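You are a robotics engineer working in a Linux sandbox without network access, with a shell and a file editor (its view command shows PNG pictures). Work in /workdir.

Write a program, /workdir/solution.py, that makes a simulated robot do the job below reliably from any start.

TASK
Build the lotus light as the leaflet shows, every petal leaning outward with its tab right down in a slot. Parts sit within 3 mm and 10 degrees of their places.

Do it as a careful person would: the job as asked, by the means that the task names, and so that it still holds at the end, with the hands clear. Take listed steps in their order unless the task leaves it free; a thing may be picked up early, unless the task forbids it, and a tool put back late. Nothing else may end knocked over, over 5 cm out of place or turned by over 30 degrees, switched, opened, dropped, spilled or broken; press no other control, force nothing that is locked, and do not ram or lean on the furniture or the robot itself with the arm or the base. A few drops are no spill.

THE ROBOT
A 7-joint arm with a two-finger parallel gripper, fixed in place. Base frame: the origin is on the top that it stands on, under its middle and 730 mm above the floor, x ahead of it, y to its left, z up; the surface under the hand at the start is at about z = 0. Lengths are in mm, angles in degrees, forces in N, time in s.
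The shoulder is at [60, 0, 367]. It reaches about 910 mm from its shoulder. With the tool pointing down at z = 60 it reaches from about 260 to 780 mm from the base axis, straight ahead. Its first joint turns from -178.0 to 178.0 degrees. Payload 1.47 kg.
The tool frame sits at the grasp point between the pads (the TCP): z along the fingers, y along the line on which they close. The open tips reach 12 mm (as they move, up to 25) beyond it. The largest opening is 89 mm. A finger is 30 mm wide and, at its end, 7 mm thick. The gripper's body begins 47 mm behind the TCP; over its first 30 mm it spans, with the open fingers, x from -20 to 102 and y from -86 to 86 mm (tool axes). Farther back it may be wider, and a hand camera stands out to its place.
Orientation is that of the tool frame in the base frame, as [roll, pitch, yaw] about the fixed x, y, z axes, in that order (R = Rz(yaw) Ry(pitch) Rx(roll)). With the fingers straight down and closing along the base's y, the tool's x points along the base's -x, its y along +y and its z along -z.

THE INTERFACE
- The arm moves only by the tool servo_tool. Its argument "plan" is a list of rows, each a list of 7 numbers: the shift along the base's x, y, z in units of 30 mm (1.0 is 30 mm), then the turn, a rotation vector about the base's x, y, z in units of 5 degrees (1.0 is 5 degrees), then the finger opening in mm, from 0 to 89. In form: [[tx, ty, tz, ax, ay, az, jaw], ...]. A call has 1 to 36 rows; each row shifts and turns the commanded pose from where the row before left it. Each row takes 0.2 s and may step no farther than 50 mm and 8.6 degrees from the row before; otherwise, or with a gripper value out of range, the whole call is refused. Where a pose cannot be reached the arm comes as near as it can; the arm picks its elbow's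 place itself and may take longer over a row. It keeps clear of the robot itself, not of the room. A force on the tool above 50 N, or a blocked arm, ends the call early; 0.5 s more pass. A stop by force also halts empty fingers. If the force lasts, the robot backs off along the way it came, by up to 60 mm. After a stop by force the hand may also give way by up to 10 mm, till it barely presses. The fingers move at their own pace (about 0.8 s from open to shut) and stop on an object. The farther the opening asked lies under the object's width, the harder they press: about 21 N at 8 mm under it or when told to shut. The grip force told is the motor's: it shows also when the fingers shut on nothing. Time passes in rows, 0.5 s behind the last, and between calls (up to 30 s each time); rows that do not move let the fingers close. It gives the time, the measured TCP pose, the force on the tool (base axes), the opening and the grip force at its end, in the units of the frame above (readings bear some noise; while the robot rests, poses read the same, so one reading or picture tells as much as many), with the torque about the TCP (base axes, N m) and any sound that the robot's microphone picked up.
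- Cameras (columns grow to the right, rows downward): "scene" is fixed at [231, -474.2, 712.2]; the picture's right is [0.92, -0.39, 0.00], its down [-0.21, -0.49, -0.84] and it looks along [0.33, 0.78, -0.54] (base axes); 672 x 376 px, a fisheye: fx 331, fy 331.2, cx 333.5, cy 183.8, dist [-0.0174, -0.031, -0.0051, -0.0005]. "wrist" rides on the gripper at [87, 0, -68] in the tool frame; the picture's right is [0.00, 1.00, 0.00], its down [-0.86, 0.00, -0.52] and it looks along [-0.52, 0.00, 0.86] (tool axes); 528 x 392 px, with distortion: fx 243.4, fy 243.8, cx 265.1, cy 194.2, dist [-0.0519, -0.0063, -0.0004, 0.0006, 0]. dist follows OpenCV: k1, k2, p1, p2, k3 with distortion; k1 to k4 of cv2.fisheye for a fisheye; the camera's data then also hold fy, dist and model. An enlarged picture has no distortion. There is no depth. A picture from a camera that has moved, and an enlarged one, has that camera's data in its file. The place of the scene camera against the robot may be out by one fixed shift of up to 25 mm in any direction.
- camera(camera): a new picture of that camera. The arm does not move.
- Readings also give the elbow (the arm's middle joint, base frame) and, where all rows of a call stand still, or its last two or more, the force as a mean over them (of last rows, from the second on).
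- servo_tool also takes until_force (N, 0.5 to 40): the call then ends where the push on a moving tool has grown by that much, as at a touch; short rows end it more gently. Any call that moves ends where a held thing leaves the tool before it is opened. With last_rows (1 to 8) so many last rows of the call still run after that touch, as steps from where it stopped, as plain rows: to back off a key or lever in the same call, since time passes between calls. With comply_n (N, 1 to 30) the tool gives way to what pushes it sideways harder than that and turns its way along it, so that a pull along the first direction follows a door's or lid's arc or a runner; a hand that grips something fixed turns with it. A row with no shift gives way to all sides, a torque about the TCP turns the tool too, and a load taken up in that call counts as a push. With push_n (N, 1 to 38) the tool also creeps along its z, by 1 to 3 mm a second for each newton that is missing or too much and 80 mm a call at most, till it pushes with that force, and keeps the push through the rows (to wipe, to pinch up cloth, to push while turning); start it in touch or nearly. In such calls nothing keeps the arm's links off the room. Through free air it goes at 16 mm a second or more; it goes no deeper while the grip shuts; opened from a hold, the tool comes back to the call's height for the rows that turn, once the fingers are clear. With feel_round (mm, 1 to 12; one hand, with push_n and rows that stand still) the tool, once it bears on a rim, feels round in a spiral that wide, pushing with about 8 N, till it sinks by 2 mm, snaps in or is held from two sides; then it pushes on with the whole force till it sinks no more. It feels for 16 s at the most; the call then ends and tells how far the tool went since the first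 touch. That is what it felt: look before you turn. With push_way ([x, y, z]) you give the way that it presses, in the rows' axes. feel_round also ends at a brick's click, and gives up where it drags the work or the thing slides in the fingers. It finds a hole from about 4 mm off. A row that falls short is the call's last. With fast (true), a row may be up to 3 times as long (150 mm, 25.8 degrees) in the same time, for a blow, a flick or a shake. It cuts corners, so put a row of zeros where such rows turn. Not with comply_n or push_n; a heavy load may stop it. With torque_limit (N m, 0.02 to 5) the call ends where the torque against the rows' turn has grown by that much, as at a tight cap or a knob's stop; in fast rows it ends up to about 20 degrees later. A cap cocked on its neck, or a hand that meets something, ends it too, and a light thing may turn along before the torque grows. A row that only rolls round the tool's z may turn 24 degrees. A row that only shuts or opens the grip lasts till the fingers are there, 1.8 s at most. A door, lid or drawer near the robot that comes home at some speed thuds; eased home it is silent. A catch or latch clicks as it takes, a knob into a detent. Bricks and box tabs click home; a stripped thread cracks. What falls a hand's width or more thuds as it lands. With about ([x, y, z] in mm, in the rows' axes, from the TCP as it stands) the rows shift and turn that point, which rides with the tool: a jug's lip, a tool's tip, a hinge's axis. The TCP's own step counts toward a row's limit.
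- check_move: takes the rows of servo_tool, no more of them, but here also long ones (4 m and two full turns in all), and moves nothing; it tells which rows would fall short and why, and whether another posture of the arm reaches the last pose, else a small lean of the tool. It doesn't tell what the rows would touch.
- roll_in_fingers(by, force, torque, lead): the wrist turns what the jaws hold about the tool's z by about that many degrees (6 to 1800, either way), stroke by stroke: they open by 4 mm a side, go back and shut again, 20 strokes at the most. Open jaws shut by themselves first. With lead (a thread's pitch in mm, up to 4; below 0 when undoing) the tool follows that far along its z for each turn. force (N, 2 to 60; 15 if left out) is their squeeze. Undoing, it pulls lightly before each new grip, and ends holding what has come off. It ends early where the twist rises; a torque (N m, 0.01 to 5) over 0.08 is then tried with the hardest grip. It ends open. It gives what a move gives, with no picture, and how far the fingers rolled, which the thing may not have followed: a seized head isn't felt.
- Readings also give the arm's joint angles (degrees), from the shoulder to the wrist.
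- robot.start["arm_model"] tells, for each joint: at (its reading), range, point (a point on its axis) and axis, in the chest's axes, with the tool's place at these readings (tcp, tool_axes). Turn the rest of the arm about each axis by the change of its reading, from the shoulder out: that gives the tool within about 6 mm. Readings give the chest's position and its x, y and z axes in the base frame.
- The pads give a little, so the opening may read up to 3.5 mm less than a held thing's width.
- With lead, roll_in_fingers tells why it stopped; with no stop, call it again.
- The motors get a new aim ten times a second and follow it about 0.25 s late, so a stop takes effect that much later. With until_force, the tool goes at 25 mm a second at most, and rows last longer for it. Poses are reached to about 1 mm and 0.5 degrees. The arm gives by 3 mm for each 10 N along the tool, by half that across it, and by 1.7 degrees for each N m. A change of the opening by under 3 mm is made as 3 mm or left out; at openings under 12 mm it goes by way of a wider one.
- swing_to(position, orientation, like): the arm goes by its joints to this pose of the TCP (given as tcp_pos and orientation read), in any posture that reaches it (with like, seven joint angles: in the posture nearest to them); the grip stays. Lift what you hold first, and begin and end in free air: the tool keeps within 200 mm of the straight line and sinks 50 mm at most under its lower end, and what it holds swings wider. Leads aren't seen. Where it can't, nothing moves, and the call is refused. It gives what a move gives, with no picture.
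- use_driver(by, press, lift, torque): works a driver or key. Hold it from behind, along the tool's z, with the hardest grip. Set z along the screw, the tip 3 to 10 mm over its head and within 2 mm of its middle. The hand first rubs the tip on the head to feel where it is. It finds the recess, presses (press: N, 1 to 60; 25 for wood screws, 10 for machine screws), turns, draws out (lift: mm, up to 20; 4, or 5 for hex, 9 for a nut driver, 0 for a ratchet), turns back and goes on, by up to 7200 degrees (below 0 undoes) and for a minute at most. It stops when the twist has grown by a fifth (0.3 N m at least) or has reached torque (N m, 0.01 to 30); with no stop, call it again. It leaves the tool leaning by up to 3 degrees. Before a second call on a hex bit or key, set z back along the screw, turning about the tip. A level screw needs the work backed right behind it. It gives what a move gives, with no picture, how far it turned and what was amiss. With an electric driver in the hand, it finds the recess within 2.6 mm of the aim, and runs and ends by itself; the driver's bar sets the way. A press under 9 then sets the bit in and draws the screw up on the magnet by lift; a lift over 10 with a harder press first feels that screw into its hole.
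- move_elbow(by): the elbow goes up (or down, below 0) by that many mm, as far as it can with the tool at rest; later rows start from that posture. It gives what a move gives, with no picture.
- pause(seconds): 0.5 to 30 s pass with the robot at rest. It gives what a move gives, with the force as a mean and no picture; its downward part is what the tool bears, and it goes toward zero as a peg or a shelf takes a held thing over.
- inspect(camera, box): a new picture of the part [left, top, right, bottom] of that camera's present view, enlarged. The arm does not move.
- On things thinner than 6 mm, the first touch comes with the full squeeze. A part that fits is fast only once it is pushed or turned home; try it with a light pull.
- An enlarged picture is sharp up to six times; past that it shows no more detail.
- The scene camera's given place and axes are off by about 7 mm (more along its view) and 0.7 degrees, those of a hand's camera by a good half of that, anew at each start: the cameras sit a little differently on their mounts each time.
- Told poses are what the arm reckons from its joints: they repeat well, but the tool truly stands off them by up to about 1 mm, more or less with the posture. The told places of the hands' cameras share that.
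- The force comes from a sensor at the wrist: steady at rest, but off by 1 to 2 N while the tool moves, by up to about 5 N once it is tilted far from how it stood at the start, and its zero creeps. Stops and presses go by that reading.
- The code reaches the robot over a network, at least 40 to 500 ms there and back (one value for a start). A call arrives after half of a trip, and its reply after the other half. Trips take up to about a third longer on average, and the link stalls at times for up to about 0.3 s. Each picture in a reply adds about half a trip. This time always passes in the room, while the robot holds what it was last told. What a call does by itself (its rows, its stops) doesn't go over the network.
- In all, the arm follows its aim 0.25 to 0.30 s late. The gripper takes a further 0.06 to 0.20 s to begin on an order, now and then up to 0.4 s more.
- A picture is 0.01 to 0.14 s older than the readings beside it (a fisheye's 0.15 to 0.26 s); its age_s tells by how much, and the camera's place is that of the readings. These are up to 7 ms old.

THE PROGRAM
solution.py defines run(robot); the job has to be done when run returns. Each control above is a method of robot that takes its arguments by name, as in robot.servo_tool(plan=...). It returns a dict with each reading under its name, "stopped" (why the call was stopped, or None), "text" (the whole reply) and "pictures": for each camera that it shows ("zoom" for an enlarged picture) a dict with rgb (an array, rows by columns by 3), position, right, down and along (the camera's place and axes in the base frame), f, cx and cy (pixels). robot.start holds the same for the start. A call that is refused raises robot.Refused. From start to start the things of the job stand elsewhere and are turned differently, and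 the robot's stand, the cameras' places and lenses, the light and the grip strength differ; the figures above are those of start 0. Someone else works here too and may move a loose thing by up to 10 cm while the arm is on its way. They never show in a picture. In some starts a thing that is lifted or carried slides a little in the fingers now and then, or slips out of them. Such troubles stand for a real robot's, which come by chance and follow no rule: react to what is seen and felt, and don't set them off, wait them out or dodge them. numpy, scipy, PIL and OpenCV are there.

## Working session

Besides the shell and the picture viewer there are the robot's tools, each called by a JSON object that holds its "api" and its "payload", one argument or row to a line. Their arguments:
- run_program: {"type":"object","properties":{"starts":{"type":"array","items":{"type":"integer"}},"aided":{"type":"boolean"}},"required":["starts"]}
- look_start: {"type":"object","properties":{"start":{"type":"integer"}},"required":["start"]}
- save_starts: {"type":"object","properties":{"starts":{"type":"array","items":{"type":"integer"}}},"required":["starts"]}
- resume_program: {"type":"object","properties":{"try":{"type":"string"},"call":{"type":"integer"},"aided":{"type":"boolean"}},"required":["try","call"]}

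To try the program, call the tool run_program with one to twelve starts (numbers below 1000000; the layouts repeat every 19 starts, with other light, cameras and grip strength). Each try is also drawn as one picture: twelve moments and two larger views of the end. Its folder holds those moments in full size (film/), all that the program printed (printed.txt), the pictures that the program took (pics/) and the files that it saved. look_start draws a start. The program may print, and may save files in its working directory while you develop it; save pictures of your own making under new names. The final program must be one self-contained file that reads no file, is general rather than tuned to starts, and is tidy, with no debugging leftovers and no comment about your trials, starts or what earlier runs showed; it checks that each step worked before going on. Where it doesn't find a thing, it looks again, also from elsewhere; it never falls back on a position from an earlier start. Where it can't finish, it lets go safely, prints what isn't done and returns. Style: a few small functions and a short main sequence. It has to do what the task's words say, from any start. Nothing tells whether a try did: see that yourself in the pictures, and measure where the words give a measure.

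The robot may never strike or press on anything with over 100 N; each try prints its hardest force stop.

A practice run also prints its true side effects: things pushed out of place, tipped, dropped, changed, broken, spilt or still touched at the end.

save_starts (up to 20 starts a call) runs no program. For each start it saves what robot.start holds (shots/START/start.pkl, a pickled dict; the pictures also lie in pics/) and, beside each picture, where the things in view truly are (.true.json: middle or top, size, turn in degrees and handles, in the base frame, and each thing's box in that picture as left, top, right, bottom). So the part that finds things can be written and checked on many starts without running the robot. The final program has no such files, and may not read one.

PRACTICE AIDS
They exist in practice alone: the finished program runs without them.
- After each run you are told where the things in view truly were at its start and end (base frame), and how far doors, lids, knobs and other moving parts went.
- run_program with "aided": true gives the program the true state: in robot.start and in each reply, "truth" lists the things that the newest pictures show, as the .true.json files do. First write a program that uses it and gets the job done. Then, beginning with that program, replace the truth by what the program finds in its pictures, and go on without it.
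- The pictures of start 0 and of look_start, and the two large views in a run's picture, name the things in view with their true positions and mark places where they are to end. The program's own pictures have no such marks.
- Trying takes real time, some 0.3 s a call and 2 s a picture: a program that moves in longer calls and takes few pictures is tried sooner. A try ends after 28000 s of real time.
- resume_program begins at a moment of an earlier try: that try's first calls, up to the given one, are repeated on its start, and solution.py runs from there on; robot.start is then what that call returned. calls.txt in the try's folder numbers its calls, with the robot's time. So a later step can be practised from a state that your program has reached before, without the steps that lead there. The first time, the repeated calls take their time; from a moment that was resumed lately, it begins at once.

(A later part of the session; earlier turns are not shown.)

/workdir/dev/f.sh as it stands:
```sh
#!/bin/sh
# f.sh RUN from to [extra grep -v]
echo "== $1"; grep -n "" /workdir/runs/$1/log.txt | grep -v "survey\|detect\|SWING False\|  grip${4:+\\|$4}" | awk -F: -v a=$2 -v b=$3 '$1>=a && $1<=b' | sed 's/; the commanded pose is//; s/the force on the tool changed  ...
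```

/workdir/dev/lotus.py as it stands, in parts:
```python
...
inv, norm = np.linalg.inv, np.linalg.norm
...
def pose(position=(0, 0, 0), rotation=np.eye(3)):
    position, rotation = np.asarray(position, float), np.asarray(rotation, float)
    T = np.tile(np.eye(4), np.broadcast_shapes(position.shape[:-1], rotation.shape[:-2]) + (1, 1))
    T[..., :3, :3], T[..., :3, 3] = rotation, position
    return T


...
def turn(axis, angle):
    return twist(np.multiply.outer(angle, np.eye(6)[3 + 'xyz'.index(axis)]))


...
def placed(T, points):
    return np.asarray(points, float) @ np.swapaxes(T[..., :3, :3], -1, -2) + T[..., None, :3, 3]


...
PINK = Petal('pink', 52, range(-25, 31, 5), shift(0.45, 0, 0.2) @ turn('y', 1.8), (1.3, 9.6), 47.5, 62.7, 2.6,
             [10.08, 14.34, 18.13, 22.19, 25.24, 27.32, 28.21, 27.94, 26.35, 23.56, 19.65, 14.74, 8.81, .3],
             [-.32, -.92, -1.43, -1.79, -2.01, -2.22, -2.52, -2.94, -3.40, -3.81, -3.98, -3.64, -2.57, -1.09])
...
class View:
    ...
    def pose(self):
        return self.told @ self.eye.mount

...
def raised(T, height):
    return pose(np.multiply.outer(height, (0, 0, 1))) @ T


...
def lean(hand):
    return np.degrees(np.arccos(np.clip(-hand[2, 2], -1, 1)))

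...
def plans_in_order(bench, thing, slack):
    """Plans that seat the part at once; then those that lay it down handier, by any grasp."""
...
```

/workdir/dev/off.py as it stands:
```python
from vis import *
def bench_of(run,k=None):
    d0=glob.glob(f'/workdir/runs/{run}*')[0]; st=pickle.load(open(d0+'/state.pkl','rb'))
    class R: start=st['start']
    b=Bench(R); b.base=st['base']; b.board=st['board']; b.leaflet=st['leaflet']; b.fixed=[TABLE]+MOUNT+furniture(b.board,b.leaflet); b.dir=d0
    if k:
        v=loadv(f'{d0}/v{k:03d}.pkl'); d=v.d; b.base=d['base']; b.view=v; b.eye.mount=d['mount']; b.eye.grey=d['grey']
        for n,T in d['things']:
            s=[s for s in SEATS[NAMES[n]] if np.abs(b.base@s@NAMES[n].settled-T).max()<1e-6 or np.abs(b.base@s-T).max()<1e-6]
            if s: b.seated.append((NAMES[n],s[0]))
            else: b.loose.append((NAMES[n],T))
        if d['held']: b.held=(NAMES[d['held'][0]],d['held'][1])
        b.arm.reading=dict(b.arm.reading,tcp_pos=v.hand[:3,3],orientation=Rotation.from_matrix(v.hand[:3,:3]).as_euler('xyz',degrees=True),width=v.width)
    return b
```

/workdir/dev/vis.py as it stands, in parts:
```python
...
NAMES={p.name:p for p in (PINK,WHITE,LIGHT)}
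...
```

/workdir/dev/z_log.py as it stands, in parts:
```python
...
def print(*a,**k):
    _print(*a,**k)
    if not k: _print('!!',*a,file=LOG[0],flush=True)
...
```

```bash
cd /workdir/dev; cat > t42.py <<'E'
from off import *
import lotus; lotus.DEBUG=lambda *a:None
part=NAMES[sys.argv[1]]; tilts=eval(sys.argv[2]); L=47.5 if part is PINK else 21
part.rests=(part.rests[0],tuple(t-L for t in tilts))
for run,k in (('037_start17',148),('037_start5',150),('037_start4',150)):
    b=bench_of(run,k); b.held=None; b.loose=[t for t in b.loose if t[1][2,2]>.97]
    for xy in ((0,-160),(0,170)):
        out=[]; t0=time.process_time()
        for yaw in range(0,360,45):
            spot=placed(b.board,(*xy,0))[0]; T=pose(spot)@turn('z',np.degrees(np.arctan2(spot[1],spot[0]))+yaw)@turn('y',-138 if part is PINK else -118)@pose(-part.centre); T=raised(T,6-placed(T,part.cloud)[:,2].min())
            thing=(part,T); b.loose.append(thing)
            P=list(islice(list(islice(plans_in_order(b,thing,0),3))[2],1)); b.loose.pop()
            out.append(f"{yaw}:{round(lean(T@P[0][0].grasp)) if P else '--'}")
        print(run,xy,round(norm(spot)),*out,round(time.process_time()-t0))
E
python t42.py "pink petal" "(145,163)" > /tmp/o1 & python t42.py "pink petal" "(150,163,175)" >/tmp/o2; wait; cat /tmp/o1 /tmp/o2
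```

```text
037_start17 (0, -160) 414 0:-- 45:52 90:-- 135:-- 180:-- 225:32 270:-- 315:-- 72
037_start17 (0, 170) 331 0:32 45:32 90:32 135:-- 180:-- 225:-- 270:-- 315:32 31
037_start5 (0, -160) 601 0:-- 45:32 90:-- 135:-- 180:-- 225:-- 270:32 315:-- 45
037_start5 (0, 170) 370 0:32 45:32 90:32 135:32 180:-- 225:-- 270:-- 315:-- 27
037_start4 (0, -160) 388 0:62 45:32 90:-- 135:-- 180:-- 225:32 270:32 315:-- 36
037_start4 (0, 170) 348 0:32 45:32 90:32 135:-- 180:-- 225:-- 270:-- 315:32 27
037_start17 (0, -160) 414 0:-- 45:22 90:22 135:22 180:22 225:22 270:-- 315:22 49
037_start17 (0, 170) 331 0:22 45:22 90:22 135:22 180:-- 225:22 270:22 315:22 14
037_start5 (0, -160) 601 0:22 45:22 90:22 135:22 180:22 225:22 270:22 315:22 6
037_start5 (0, 170) 370 0:22 45:22 90:22 135:22 180:22 225:22 270:22 315:22 5
037_start4 (0, -160) 388 0:22 45:22 90:22 135:22 180:22 225:22 270:22 315:22 6
037_start4 (0, 170) 348 0:22 45:22 90:22 135:-- 180:-- 225:-- 270:22 315:22 26
```

```bash
cd /workdir; sh dev/f.sh 037_start17 930 950; sh dev/f.sh 037_start17 1020 1051 "  base"
```

```text
== 037_start17
931:PICK pink petal [ 22.37 -139.04 18.9 ]<[-130.5 -38.4 179.7] hold 2 [ 6. 0. 20.5]<[ -0. -10. 180.] lean 28.38 497.85
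932: reach 1 True [-43. 2. 17. 142. -37. 51. -48.]
933:photo 228 2224.10 [ 348. -236.9 189.7]<[ 49.2 28.3 -179.6]
934: seen [-1.29 -0.42 0.93]<[-0.5 -0.1 0.2] 0.75
935:photo 229 2225.60 [ 347.9 -237.3 80.7]<[ 49.8 28.4 -179.6]
936: seen [-0.8 -1.27 1.53]<[-0.5 -0.2 0.2] 0.72
937: closed 12.00 13.30 [1.00 -1.00 1.00]
939:place pink petal [ 6.69 0.01 17.41]<[179.9 9.8 -0.1] False False
940: reach 1 True [-20. 50. -3. 86. -28. 113. 157.]
942:lay [ 13.69 -163.57 89.78]<[ 6. 64.5 -180. ] 74.35
943: move 2252.40 short by [ 8.57 -4.33 51.86] stopped in row 3: the arm was blocked (hand on something outside); the
944:photo 230 2263.80 [ 419.1 -206.8 329. ]<[ 34.7 15.2 179.8]
945:photo 231 2265.80 [ 338. -163.5 328.1]<[ 89.7 15.1 180. ]
946:photo 232 2274.80 [ 323.5 -252.3 343.7]<[144.7 0. 180. ]
== 037_start17
1020: foot [-0.29 0.37 3.29]<[0.4 0.6 0.2] [0.30 -0.90 1.10]
1022:photo 250 2433.80 [228.2 -98.9 72.4]<[ 1. 24.7 179.8]
1023: held [-0.72 0.2 1.07]<[0.4 1.8 0.7] 0.71 47.60 2.20
1025: foot [-1.23 1.02 -2.71]<[0.3 2. 1.2] [-0.10 -0.70 1.30]
1026: move 2435.40 short by [-1.18 -0.27 9.99] stopped in row 3: force
1028:photo 251 2435.40 [227.5 -99.1 69.9]<[ 1.3 25.3 -179.5]
1029: held [-1.92 0.08 2.21]<[0. 4.4 0.1] 0.72 47.60 2.80
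1031: foot [-1.37 0.09 -2.76]<[1.6 5.8 0.6] [-0.20 -1.10 0.80]
1032: move 2438.00 short by [0.85 0.08 1.52] stopped in row 7: force
1034:photo 252 2438.00 [231.8 -99.2 59.6]<[ 0.4 31. -178.6]
1035: held [-5.84 -1.54 8.74]<[ 3.2 15.6 0.8] 0.63 48.00 5.60
1038: foot [-10.48 -1.76 -4.71]<[ 3.4 15.6 0.8] [-0.60 -2.00 2.90]
1039:!! Looking again: the pink petal has slid in the fingers.
1041:photo 253 2443.50 [231.4 -98.7 125.4]<[ -0.1 30.7 -178.7]
1042: held [ 4.78 1.39 -6.35]<[-6.5 -9.2 -2.6] 0.74 47.60 2.50
1043:place pink petal [25.14 1.44 22.89]<[-174.7 -37.4 174.8] False False
1044: leg [-10. -14. -10. 157. -12. 68. -12.] [ -4. -30. 0. 135. 70. 6. -36.] z 190.00 583.00 lean 73 len 575.00 510.00
1045: leg [ -4. -30. 0. 135. 70. 6. -36.] [ -4. 27. 21. 110. 152. -55. -60.] z 190.00 583.00 lean 73 len 488.00 419.00
1048: reach 1 True [ -6. 28. 22. 110. 151. -55. -59.]
1050:lay [110.9 74.85 19.09]<[91.5 52. -0. ] 15.00
1051:!! Not in place: pink petal, white petal, white petal, white petal, white petal, white petal.
```

```bash
cd /workdir; wc -l src/*.py; cat src/a_geom.py src/b_model.py
```

```text
   72 src/a_geom.py
  201 src/b_model.py
  175 src/c_vision.py
  286 src/d_arm.py
  328 src/e_job.py
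  128 src/f_plan.py
  286 src/g_steps.py
 1476 total
"""Builds the lotus light: the tea light, then five pink and five white petals.

Poses are 4x4 matrices in the base frame (mm, degrees). Everything is found with the wrist
camera by matching models of the kit's parts to its pictures.
"""
from collections import namedtuple
from contextlib import suppress
from functools import cached_property
from itertools import filterfalse, islice, product

import cv2
import numpy as np
from scipy.optimize import least_squares
from scipy.spatial import KDTree
from scipy.spatial.transform import Rotation

RANDOM = np.random.default_rng(0)
inv, norm = np.linalg.inv, np.linalg.norm


# ---------------------------------------------------------------- geometry

def pose(position=(0, 0, 0), rotation=np.eye(3)):
    position, rotation = np.asarray(position, float), np.asarray(rotation, float)
    T = np.tile(np.eye(4), np.broadcast_shapes(position.shape[:-1], rotation.shape[:-2]) + (1, 1))
    T[..., :3, :3], T[..., :3, 3] = rotation, position
    return T


def shift(x=0, y=0, z=0):
    return pose((x, y, z))


def turn(axis, angle):
    return twist(np.multiply.outer(angle, np.eye(6)[3 + 'xyz'.index(axis)]))


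def twist(steps):
    """Poses from rows of three shifts and a rotation vector."""
    steps = np.asarray(steps, float)
    rotation = Rotation.from_rotvec(steps[..., 3:6].reshape(-1, 3), degrees=True).as_matrix()
    return pose(steps[..., :3], rotation.reshape(steps.shape[:-1] + (3, 3)))


def rotation_vector(R):
    return Rotation.from_matrix(R[..., :3, :3]).as_rotvec(degrees=True)


def placed(T, points):
    return np.asarray(points, float) @ np.swapaxes(T[..., :3, :3], -1, -2) + T[..., None, :3, 3]


def grid(*axes):
    return np.stack(np.meshgrid(*axes, indexing='ij'), -1).reshape(-1, len(axes)).astype(float)


def ring(radius, z, count=24):
    angle = np.arange(count) * 2 * np.pi / count
    return np.c_[radius * np.cos(angle), radius * np.sin(angle), np.full(count, float(z))]


def dot(a, b):
    return (a * b).sum(-1, keepdims=True)


def unit(v):
    return v / (norm(v, axis=-1, keepdims=True) + 1e-9)


def ramp(x, low, high):
    return np.clip((x - low) / (high - low), 0, 1)


# ---------------------------------------------------------------- models of the parts

# A place to grip a part: the jaws close along the frame's y, from the opening to the width.
Hold = namedtuple('Hold', 'frame width opening cost')


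class Shape:
    """A part: coloured probe points for a coarse search, and its outline for a fine fit.

    A probe is (colour, points, weight); a negative weight means that the colour is not there.
    A body is (colour, rings), a closed surface through a stack of rings of points.
    A flat thing has fixed edges (points, outward directions, colours) for its outline.
    """

    def __init__(self, probes, bodies=(), centre=(0, 0, 0), edges=None):
        self.probes, self.centre, self.edges = probes, np.array(centre, float), edges
        self.colours = [colour for colour, _ in bodies]
        self.bodies = [np.concatenate([0 * r[:1] + r[0].mean(0), r, 0 * r[:1] + r[-1].mean(0)])
                       for _, r in bodies]

    @cached_property
    def triangles(self):
        corners, owner = [], []
        for index, a in enumerate(self.bodies):
            b = np.roll(a, -1, 1)
            for trio in ((a[:-1], b[:-1], b[1:]), (a[:-1], b[1:], a[1:])):
                corners.append(np.stack(trio, 2).reshape(-1, 3, 3))
                owner.append(np.full(len(corners[-1]), index))
        return np.concatenate(corners), np.concatenate(owner)

    @cached_property
    def cloud(self):
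        corners = self.triangles[0]
        return np.unique(np.r_[corners[:, 0], corners.mean(1)].round(1), axis=0)

    @cached_property
    def radius(self):
        return norm(self.cloud - self.centre, axis=1).max()

    def first_hit(self, eye, targets):
        """For rays from the eye: how far (1 at the target) they first meet a body, and which."""
        corners, owner = self.triangles
        u, v, s = corners[:, 1] - corners[:, 0], corners[:, 2] - corners[:, 0], eye - corners[:, 0]
        rays, q = targets - eye, np.cross(s, u)
        det = rays @ np.cross(v, u).T + 1e-12
        a, b, t = rays @ np.cross(v, s).T / det, rays @ q.T / det, (v * q).sum(1) / det
        t = np.where((a >= 0) & (b >= 0) & (a + b <= 1) & (t > 0), t, np.inf)
        return t.min(1), owner[t.argmin(1)]

    def outline(self, eye):
        """Visible silhouette: points, their outward directions, and the colour inside."""
        if self.edges:
            return self.edges
        found = []
        for index, a in enumerate(self.bodies):
            b = np.roll(a, -1, 1)
            normal = unit(np.cross(b[1:] - a[:-1], a[1:] - b[:-1]))
            front = (normal * (eye - (a[:-1] + a[1:] + b[:-1] + b[1:]) / 4)).sum(-1) > 0
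            lengthwise = (a[:-1], a[1:], normal + np.roll(normal, 1, 1), front != np.roll(front, 1, 1))
            crosswise = (a[1:-1], b[1:-1], normal[1:] + normal[:-1], front[1:] != front[:-1])
            for start, end, out, edge in (lengthwise, crosswise):
                start, step, out = start[edge], (end - start)[edge], out[edge]
                side = unit(np.cross(step, start - eye))
                side *= np.sign((side * out).sum(1))[:, None]
                count = np.round(norm(step, axis=1) / 1.6).astype(int)
                i = np.repeat(np.arange(len(count)), count)
                along = (np.arange(len(i)) - (np.cumsum(count) - count)[i] + 0.5) / count[i]
                found.append((start[i] + along[:, None] * step[i], side[i], np.full(len(i), index)))
        points, sides, body = (np.concatenate(column) for column in zip(*found))
        depth, behind = self.first_hit(eye, points + 0.15 * sides)
        colours = np.array(self.colours)
        seen = np.isinf(depth) | ((depth > 1.005) & (colours[behind] != colours[body]))
        return points[seen], sides[seen], colours[body[seen]]


def block(x, y, bottom, top, bevel):
    """Rings of a box with bevelled edges."""
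    def section(a, b, z):
        quarter = np.array([[a, b - bevel, z], [a - bevel, b, z]])
        half = np.r_[quarter, quarter[::-1] * [-1, 1, 1]]
        return np.r_[half, half * [-1, -1, 1]]
    a, b = x / 2, y / 2
    return np.array([section(a - bevel, b - bevel, bottom), section(a, b, bottom + bevel),
                     section(a, b, top - bevel), section(a - bevel, b - bevel, top)])


class Petal(Shape):
    """Origin under the collar, x the way it leans, z up. It is held by its edges at `centre`."""
    STATIONS = np.array([0, .06, .12, .2, .28, .36, .44, .52, .6, .68, .76, .84, .92, 1])
    count, sunk, tab, soft, clearness, spins = 5, 14, 14, True, 0.7, [np.eye(4)]

    def __init__(self, colour, rest, leans, settled, root, lean, length, cup, half_widths, rim):
        half, rim = np.array(half_widths), np.array(rim)
        blade = shift(root[0], 0, root[1]) @ turn('y', lean)
        across = np.linspace(-1, 1, 7)
        depth = cup * (half[:, None] / 20) ** 2 * (1 - across ** 2) - rim[:, None]
        sheet = np.stack(np.broadcast_arrays(depth, half[:, None] * across, length * self.STATIONS[:, None]), -1)
        rings = np.concatenate([sheet + [0.65, 0, 0], sheet[:, ::-1] - [0.65, 0, 0]], 1)
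        edge = np.concatenate([sheet[2:, 0], sheet[2:, -1]])
        beyond = edge + 3.5 * unit(edge - sheet[6, [0, -1]].mean(0))
        inside = (sheet[2:-1] * [1, 0.85, 1])[:, [0, 1, 3, 5, 6]].reshape(-1, 3)
        probes = [(colour, placed(blade, inside), 1), (colour, placed(blade, beyond), -0.7),
                  ('collar', grid([-2, 2], [-6, 0, 6], [3, 8]), 0.3)]
        bodies = [(colour, placed(blade, rings)), ('collar', block(7.9, 17.9, 0, 11.2, 0.4)),
                  ('collar', block(3.9, 14.0, -self.tab, 1, 0.55))]
        super().__init__(probes, bodies, placed(blade, sheet[half.argmax(), [0, -1]]).mean(0))
        self.colour, self.width, self.name = colour, 2 * half.max(), colour + ' petal'
        self.rests, self.leans, self.settled = ((rest, 35, 10), (145 - lean, 163 - lean)), leans, settled
        self.lookalikes = [turn('y', lean) @ turn('z', 180) @ turn('y', -lean), *turn('y', [-10, 10])]
        self.attitudes = [turn('z', yaw) @ attitude for yaw in range(0, 360, 30)
                          for attitude in (*turn('y', [2, 40, 75, -70 - lean, 140]), *turn('x', [-65, 65]))]
        spine = placed(blade, sheet[-4:, 3])
        tip = pose(spine[1:3].mean(0)) @ turn('y', np.degrees(np.arctan2(*(spine[-1] - spine[0])[::2])))
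        self.holds = [Hold(pose(self.centre), self.width, self.width + 6, 1.5), Hold(tip @ turn('z', 90), 4, 30, 1)]
        for askew, width, cost in ((0, 17.9, 0.3), (18, 19.5, 0.9), (-18, 19.5, 0.9), (90, 7.9, 0.6),
                                   (70, 13.5, 1.2), (-70, 13.5, 1.2), (45, 18.3, 2), (-45, 18.3, 2)):
            self.holds.append(Hold(shift(z=3.5) @ turn('z', askew), width, width + 5, cost))
        self.holds.append(Hold(shift(z=-7), 14, 24, 0.3))


class Light(Shape):
    """The tea light; origin under its middle."""
    colour, width, name, rests, leans = 'candle', 38, 'tea light', ((0, 20, 40), (90,)), range(-30, 31, 15)
    count, sunk, tab, soft, clearness, spins = 1, 8, 0, False, 0.45, turn('z', range(0, 360, 30))
    settled, lookalikes = shift(z=0.4), [shift(z=-12) @ turn('y', 180), *turn('x', [-25, 25]), *turn('y', [-25, 25])]
    attitudes = [np.eye(4)] + [turn('z', yaw) @ turn('y', tilt) for yaw in range(0, 360, 30) for tilt in (40, 90, 140)]

    def __init__(self):
        def lathe(*profile):
            return np.array([ring(radius, z) for radius, z in profile])
        probes = [('cream', np.r_[ring(16, 2), ring(16, 18)], 1), ('cream', ring(25, 10), -0.5),
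                  ('flame', np.r_[ring(2, 24, 4), ring(2, 29, 4)], 0.3)]
        bodies = [('cream', lathe((18, 0), (19, 1))), ('any', lathe((19, 3.2), (19, 16.4))),
                  ('cream', lathe((19, 18.6), (18, 19.6))),
                  ('flame', lathe((2.75, 19.8), (4.9, 24.7), (2.95, 31.2), (0.6, 36.7)))]
        super().__init__(probes, bodies, (0, 0, 16))
        self.holds = [Hold(pose(self.centre), self.width, self.width + 6, 0)]


class Base(Shape):
    """The lotus base; origin in the middle of its top, x toward an inner slot."""
    INNER = [turn('z', 72 * k) @ shift(33) for k in range(5)]
    OUTER = [turn('z', 36 + 72 * k) @ shift(53) for k in range(5)]
    SLOT = np.array([2.15, 7.2, 0])

    def __init__(self):
        slots = np.array(self.INNER + self.OUTER)
        probes = [('green', np.r_[ring(25, 0, 6), ring(45, 0, 12), ring(60, 0)], 1), ('green', ring(95, -20), -1),
                  ('dark', placed(slots, grid([0], [-4, 0, 4], [0])).reshape(-1, 3), 0.5)]
        rim = np.r_[grid([-1, 1], np.linspace(-0.8, 0.8, 8), [0]), grid([-0.5, 0, 0.5], [-1, 1], [0])]
        points = placed(slots, rim * self.SLOT).reshape(-1, 3)
        sides = placed(slots, rim * self.SLOT - np.trunc(rim)).reshape(-1, 3) - points
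        points = np.r_[points, ring(64, 0, 90), ring(19.6, 0, 30)]
        edges = points, np.r_[sides, ring(1, 0, 90), -ring(1, 0, 30)], np.full(len(points), 'green')
        super().__init__(probes, [('green', np.array([ring(64, -20), ring(64, -0.2)]))], edges=edges)


class Flower(Shape):
    """The base and the parts seated in it, as one thing."""

    def __init__(self, seated):
        self.members = [(BASE, np.eye(4))] + [(part, seat @ part.settled) for part, seat in seated]
        super().__init__([(colour, placed(T, points), weight)
                          for shape, T in self.members for colour, points, weight in shape.probes])

    def outline(self, eye):
        found = []
        for shape, T in self.members:
            points, sides, colours = shape.outline(placed(inv(T), eye)[0])
            points, sides = placed(T, points), sides @ T[:3, :3].T
            shown = unhidden(points + 0.3 * sides, eye, [other for other in self.members if other[1] is not T])
            found.append((points[shown], sides[shown], colours[shown]))
        return [np.concatenate(column) for column in zip(*found)]


def border(half_x, half_y, z):
    """Points round a rectangle."""
    along = np.linspace(-0.95, 0.95, 16)
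    return np.r_[grid([-1, 1], along, [1]), grid(along, [-1, 1], [1])] * [half_x, half_y, z]


PINK = Petal('pink', 52, range(-25, 31, 5), shift(0.45, 0, 0.2) @ turn('y', 1.8), (1.3, 9.6), 47.5, 62.7, 2.6,
             [10.08, 14.34, 18.13, 22.19, 25.24, 27.32, 28.21, 27.94, 26.35, 23.56, 19.65, 14.74, 8.81, .3],
             [-.32, -.92, -1.43, -1.79, -2.01, -2.22, -2.52, -2.94, -3.40, -3.81, -3.98, -3.64, -2.57, -1.09])
WHITE = Petal('white', 73, range(-25, 21, 5), shift(0.25, 0, 0.6) @ turn('y', 0.6), (1.6, 10.0), 21.0, 54.5, 4.74,
              [8.91, 12.75, 15.89, 19.02, 20.57, 21.15, 20.71, 19.27, 17.33, 14.84, 11.96, 8.67, 4.93, .3],
              [.38, .37, .52, .72, .83, .70, .30, -.24, -.77, -1.22, -1.48, -1.49, -1.12, -.45])
LIGHT, BASE = Light(), Base()
SEATS = {LIGHT: [shift(z=-8) @ spin for spin in LIGHT.spins], PINK: BASE.OUTER, WHITE: BASE.INNER}
RACKS = [(-10, 260, 65), (-10, -230, 65), (-10, 370, 110), (-10, -330, 110)]  # middle and half length
BOARD = Shape([('board', border(160 - inset, 400 - inset, 6), np.sign(inset)) for inset in (-25, -6, 6, 25)],
              edges=(np.concatenate([border(160, 400, 4)] + [border(half, 11, 22) + (x, y, 0) for x, y, half in RACKS]),
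                     np.tile(np.trunc(border(1, 1, 0)), (5, 1)), np.repeat(['board'] + 4 * ['any'], 64)))
SLOPE = turn('y', -54)
LEAFLET = Shape([('white', placed(SLOPE, np.r_[grid([8], range(-200, 201, 20), [0]),
                                               grid(range(10, 150, 14), [-203, 203], [0])]), 1),
                 ('white', np.r_[grid([-10], range(-200, 201, 20), [0]),
                                 grid(range(0, 40, 4), [-222, 222], [0])], -1)],
                [('white', placed(SLOPE @ shift(163), block(326, 420, -1, 0, 0.2)))])
```

```bash
cd /workdir; cat src/c_vision.py
```

```text
# ---------------------------------------------------------------- pictures and model matching

REACHES = (4, 3, 2, 1.2, 0.8, 0.6)


class Eye:
    """What is learnt about the wrist camera: its mount and its colour cast."""

    def __init__(self, picture, tcp):
        self.mount = pose(camera_axes(picture).T @ (picture['position'] - np.array(tcp)))
        self.f, self.middle = picture['f'], np.array([picture['cx'], picture['cy']])
        self.size, self.grey = np.array(picture['rgb'].shape[1::-1]), np.zeros(2)


def camera_axes(picture):
    return Rotation.from_matrix(np.c_[picture['right'], picture['down'], picture['along']]).as_matrix()


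class View:
    """One undistorted picture with its camera."""

    def __init__(self, picture, hand, width, eye):
        self.rgb, self.hand, self.width, self.eye = picture['rgb'].astype(np.float32), hand, width, eye
        self.told = pose(hand[:3, 3], camera_axes(picture))
        self.f, self.middle = picture['f'], np.array([picture['cx'], picture['cy']])
        self.size = np.array(self.rgb.shape[1::-1])

    @property
    def pose(self):
        return self.told @ self.eye.mount

    def project(self, points):
        local = placed(inv(self.pose), points)
        return local[..., :2] * self.f / np.maximum(local[..., 2:], 1) + self.middle

    @cached_property
    def chroma(self):
        level = np.log(cv2.GaussianBlur(self.rgb, (0, 0), 1.0) + 3)
        return level[..., [0, 2]] - level[..., 1:2]

    @cached_property
    def contrast(self):
        mix = np.float32([[0.3, 0.5, 0.2], [1.5, -1.5, 0], [0, -1.5, 1.5]])
        return cv2.GaussianBlur(self.rgb, (0, 0), 0.8) @ mix.T

    @cached_property
    def clear(self):
        """1 where the fingers are not in the picture."""
        mask = np.ones(self.rgb.shape[:2], np.float32)
        for low, high in finger_boxes(self.width):
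            corners = self.project(placed(self.hand, grid(*zip(low - 1, high + 1))))
            cv2.fillConvexPoly(mask, cv2.convexHull(np.int32(corners.clip(-9999, 9999))), 0)
        return mask

    @cached_property
    def colours(self):
        """How well each pixel fits each material (0 to 1, a half if unknown), by hue against the board's."""
        red, blue = np.moveaxis(self.chroma - self.eye.grey.astype(np.float32), -1, 0)
        level = self.contrast[..., 0]
        lit = ramp(level, 35, 55)
        pale = lit * ramp(np.abs(red + 0.005 - 0.15 * blue), 0.065, 0.035)
        maps = dict(pink=lit * ramp(red, 0.12, 0.22) * ramp(blue, -0.2, -0.1),
                    white=pale * ramp(blue, -0.04, -0.08) * ramp(blue, -0.34, -0.27),
                    collar=lit * ramp(np.abs(red + 0.02), 0.11, 0.07) * ramp(np.abs(blue + 0.38), 0.19, 0.12),
                    cream=lit * ramp(np.abs(red - 0.02), 0.08, 0.05) * ramp(np.abs(blue + 0.2), 0.12, 0.07),
                    flame=ramp(red, 0.08, 0.16) * ramp(blue, -0.5, -0.65),
                    green=ramp(red, -0.12, -0.2) * ramp(blue, -0.3, -0.42),
                    board=ramp(np.hypot(red, blue), 0.1, 0.06), any=0.5 * lit,
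                    dark=ramp(level / (cv2.GaussianBlur(level, (0, 0), 12) + 1), 0.9, 0.6))
        near_flame = cv2.dilate(maps['flame'], np.ones((31, 31)))
        maps['candle'] = np.maximum(maps['cream'], maps['flame']) * (0.9 + 0.1 * near_flame)
        return {name: (0.5 + (fit - 0.5) * self.clear).astype(np.float32) for name, fit in maps.items()}


def sample(image, pixels, outside=0.0):
    flat = pixels.reshape(-1, pixels.shape[-2], 2).astype(np.float32)
    values = cv2.remap(image, flat, None, cv2.INTER_LINEAR, borderValue=(outside,) * 4)
    return values.reshape(pixels.shape[:-1] + image.shape[2:])


def match(shape, poses, views):
    """How well the probes fit at each pose: 1 at best, 0 where nothing is seen."""
    score = 0
    for view, (colour, points, weight) in product(views, shape.probes):
        seen = sample(view.colours[colour], view.project(placed(poses, points)), 0.5)
        score = score + weight * (2 * seen.mean(-1) - 1)
    return score / len(views) / sum(abs(weight) for _, _, weight in shape.probes)


def search(shape, seeds, views, spread, keep=1, rounds=9, tries=60):
    """Climbs from each seed pose by ever smaller random steps; gives the best poses."""
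    best, spread = np.array(seeds) @ pose(shape.centre), np.array(spread, float)
    for _ in range(rounds):
        steps = RANDOM.normal(size=(len(best), tries, 6)) * spread
        steps[:, 0] = 0
        poses = best[:, None] @ twist(steps)
        score = match(shape, poses @ pose(-shape.centre), views)
        order = np.argsort(-score.max(1))[:max(keep, int(0.75 * len(best)))]
        best, spread = poses[order, score.argmax(1)[order]], 0.75 * spread
    return best[:keep] @ pose(-shape.centre)


def find_edges(view, pixels, normals, colours, reach):
    """Offset along each normal of the clearest edge within reach, and how clear it is."""
    steps = np.arange(-reach - 1, reach + 1.01, 0.5)
    line = pixels[:, None] + normals[:, None] * steps[:, None]
    slope = norm(np.gradient(sample(view.contrast, line), 0.5, axis=1), axis=2)
    inside = np.zeros_like(slope)
    for colour in set(colours):
        chosen = colours == colour
        inside[chosen] = sample(view.colours[colour], line[chosen] - 3 * normals[chosen, None])
    peak = (slope >= np.roll(slope, 1, 1)) & (slope >= np.roll(slope, -1, 1)) & (np.abs(steps) <= reach)
    merit = peak * np.sqrt(slope) * (0.4 + inside) * np.exp(-0.7 * (steps / reach) ** 2)
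    at = (np.arange(len(line)), merit.argmax(1))
    near = np.maximum(slope - 0.6 * slope[at][:, None], 0) * (np.abs(steps - steps[at[1], None]) < 2)
    clear = ramp(slope[at], 1.5, 5) * peak[at] * (0.5 + 0.5 * inside[at])
    return (near * steps).sum(1) / (near.sum(1) + 1e-9), clear


def best(scored):
    return max(scored, key=lambda pair: pair[1])


def unhidden(points, eye, others):
    """Which points no other thing hides from the eye."""
    shown = np.ones(len(points), bool)
    for shape, T in others:
        local, source = placed(inv(T), points), placed(inv(T), eye)[0]
        near = norm(np.cross(unit(local - source), shape.centre - source), axis=1) < shape.radius
        if near.any():
            shown[near] &= shape.first_hit(source, local[near])[0] > 1
    return shown


def refine(shape, start, views, doubt, others=(), squeeze=1.0, reaches=REACHES):
    """Fits the outline to edges. doubt: how far each shift, turn and the squeeze may be off.

    Gives the pose and the share of the outline that lies on an edge.
    """
    def posed(x):
        scale = np.eye(4) + np.diag([0, 1, 0, 0]) * (squeeze - 1 + x[..., 6, None, None])
        return start @ pose(shape.centre) @ twist(x) @ scale @ pose(-shape.centre)

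    x, doubt, quality = np.zeros(7), np.r_[doubt, 0][:7] + 1e-4, 0
    for reach in reaches:
        slopes, errors, weights = [], [], []
        for view in views:
            T, eye = posed(x), view.pose[:3, 3]
            points, sides, colours = shape.outline(placed(inv(T), eye)[0])
            scale = view.f / norm(placed(T, shape.centre) - eye)
            pixels, span = view.project(placed(T, points)), max(2, np.ceil(reach * scale))
            shown = ((pixels > span + 2) & (pixels < view.size - span - 3)).all(1)
            shown &= (sample(view.clear, pixels) > 0.5) | (norm(placed(T, points) - eye, axis=1) < 135)
            shown[shown] = unhidden(placed(T, points + 0.3 * sides)[shown], eye, others)
            if not shown.any():
                continue
            points, pixels = points[shown], pixels[shown]
            normals = unit(view.project(placed(T, points + 0.01 * sides[shown])) - pixels)
            offset, clear = find_edges(view, pixels, normals, colours[shown], span)
            moved = view.project(placed(posed(x + 1e-3 * np.eye(7)), points)) - pixels
            noise = max(0.6, span / 4)
            slopes.append((moved * normals).sum(-1).T / 1e-3 / noise)
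            errors.append(offset / noise)
            weights.append(clear)
        if not slopes:
            return start, 0
        J, error, weight = (np.concatenate(column) for column in (slopes, errors, weights))
        step = np.zeros(7)
        for _ in range(6):
            w = 0.25 * weight / (1 + (error - J @ step) ** 2)
            step = np.linalg.solve((J.T * w) @ J + np.diag(doubt ** -2), (J.T * w) @ error - x / doubt ** 2)
        x, quality = x + step, np.mean(weight / (1 + (error - J @ step) ** 2 / 2))
    return start @ pose(shape.centre) @ twist(x) @ pose(-shape.centre), quality
```

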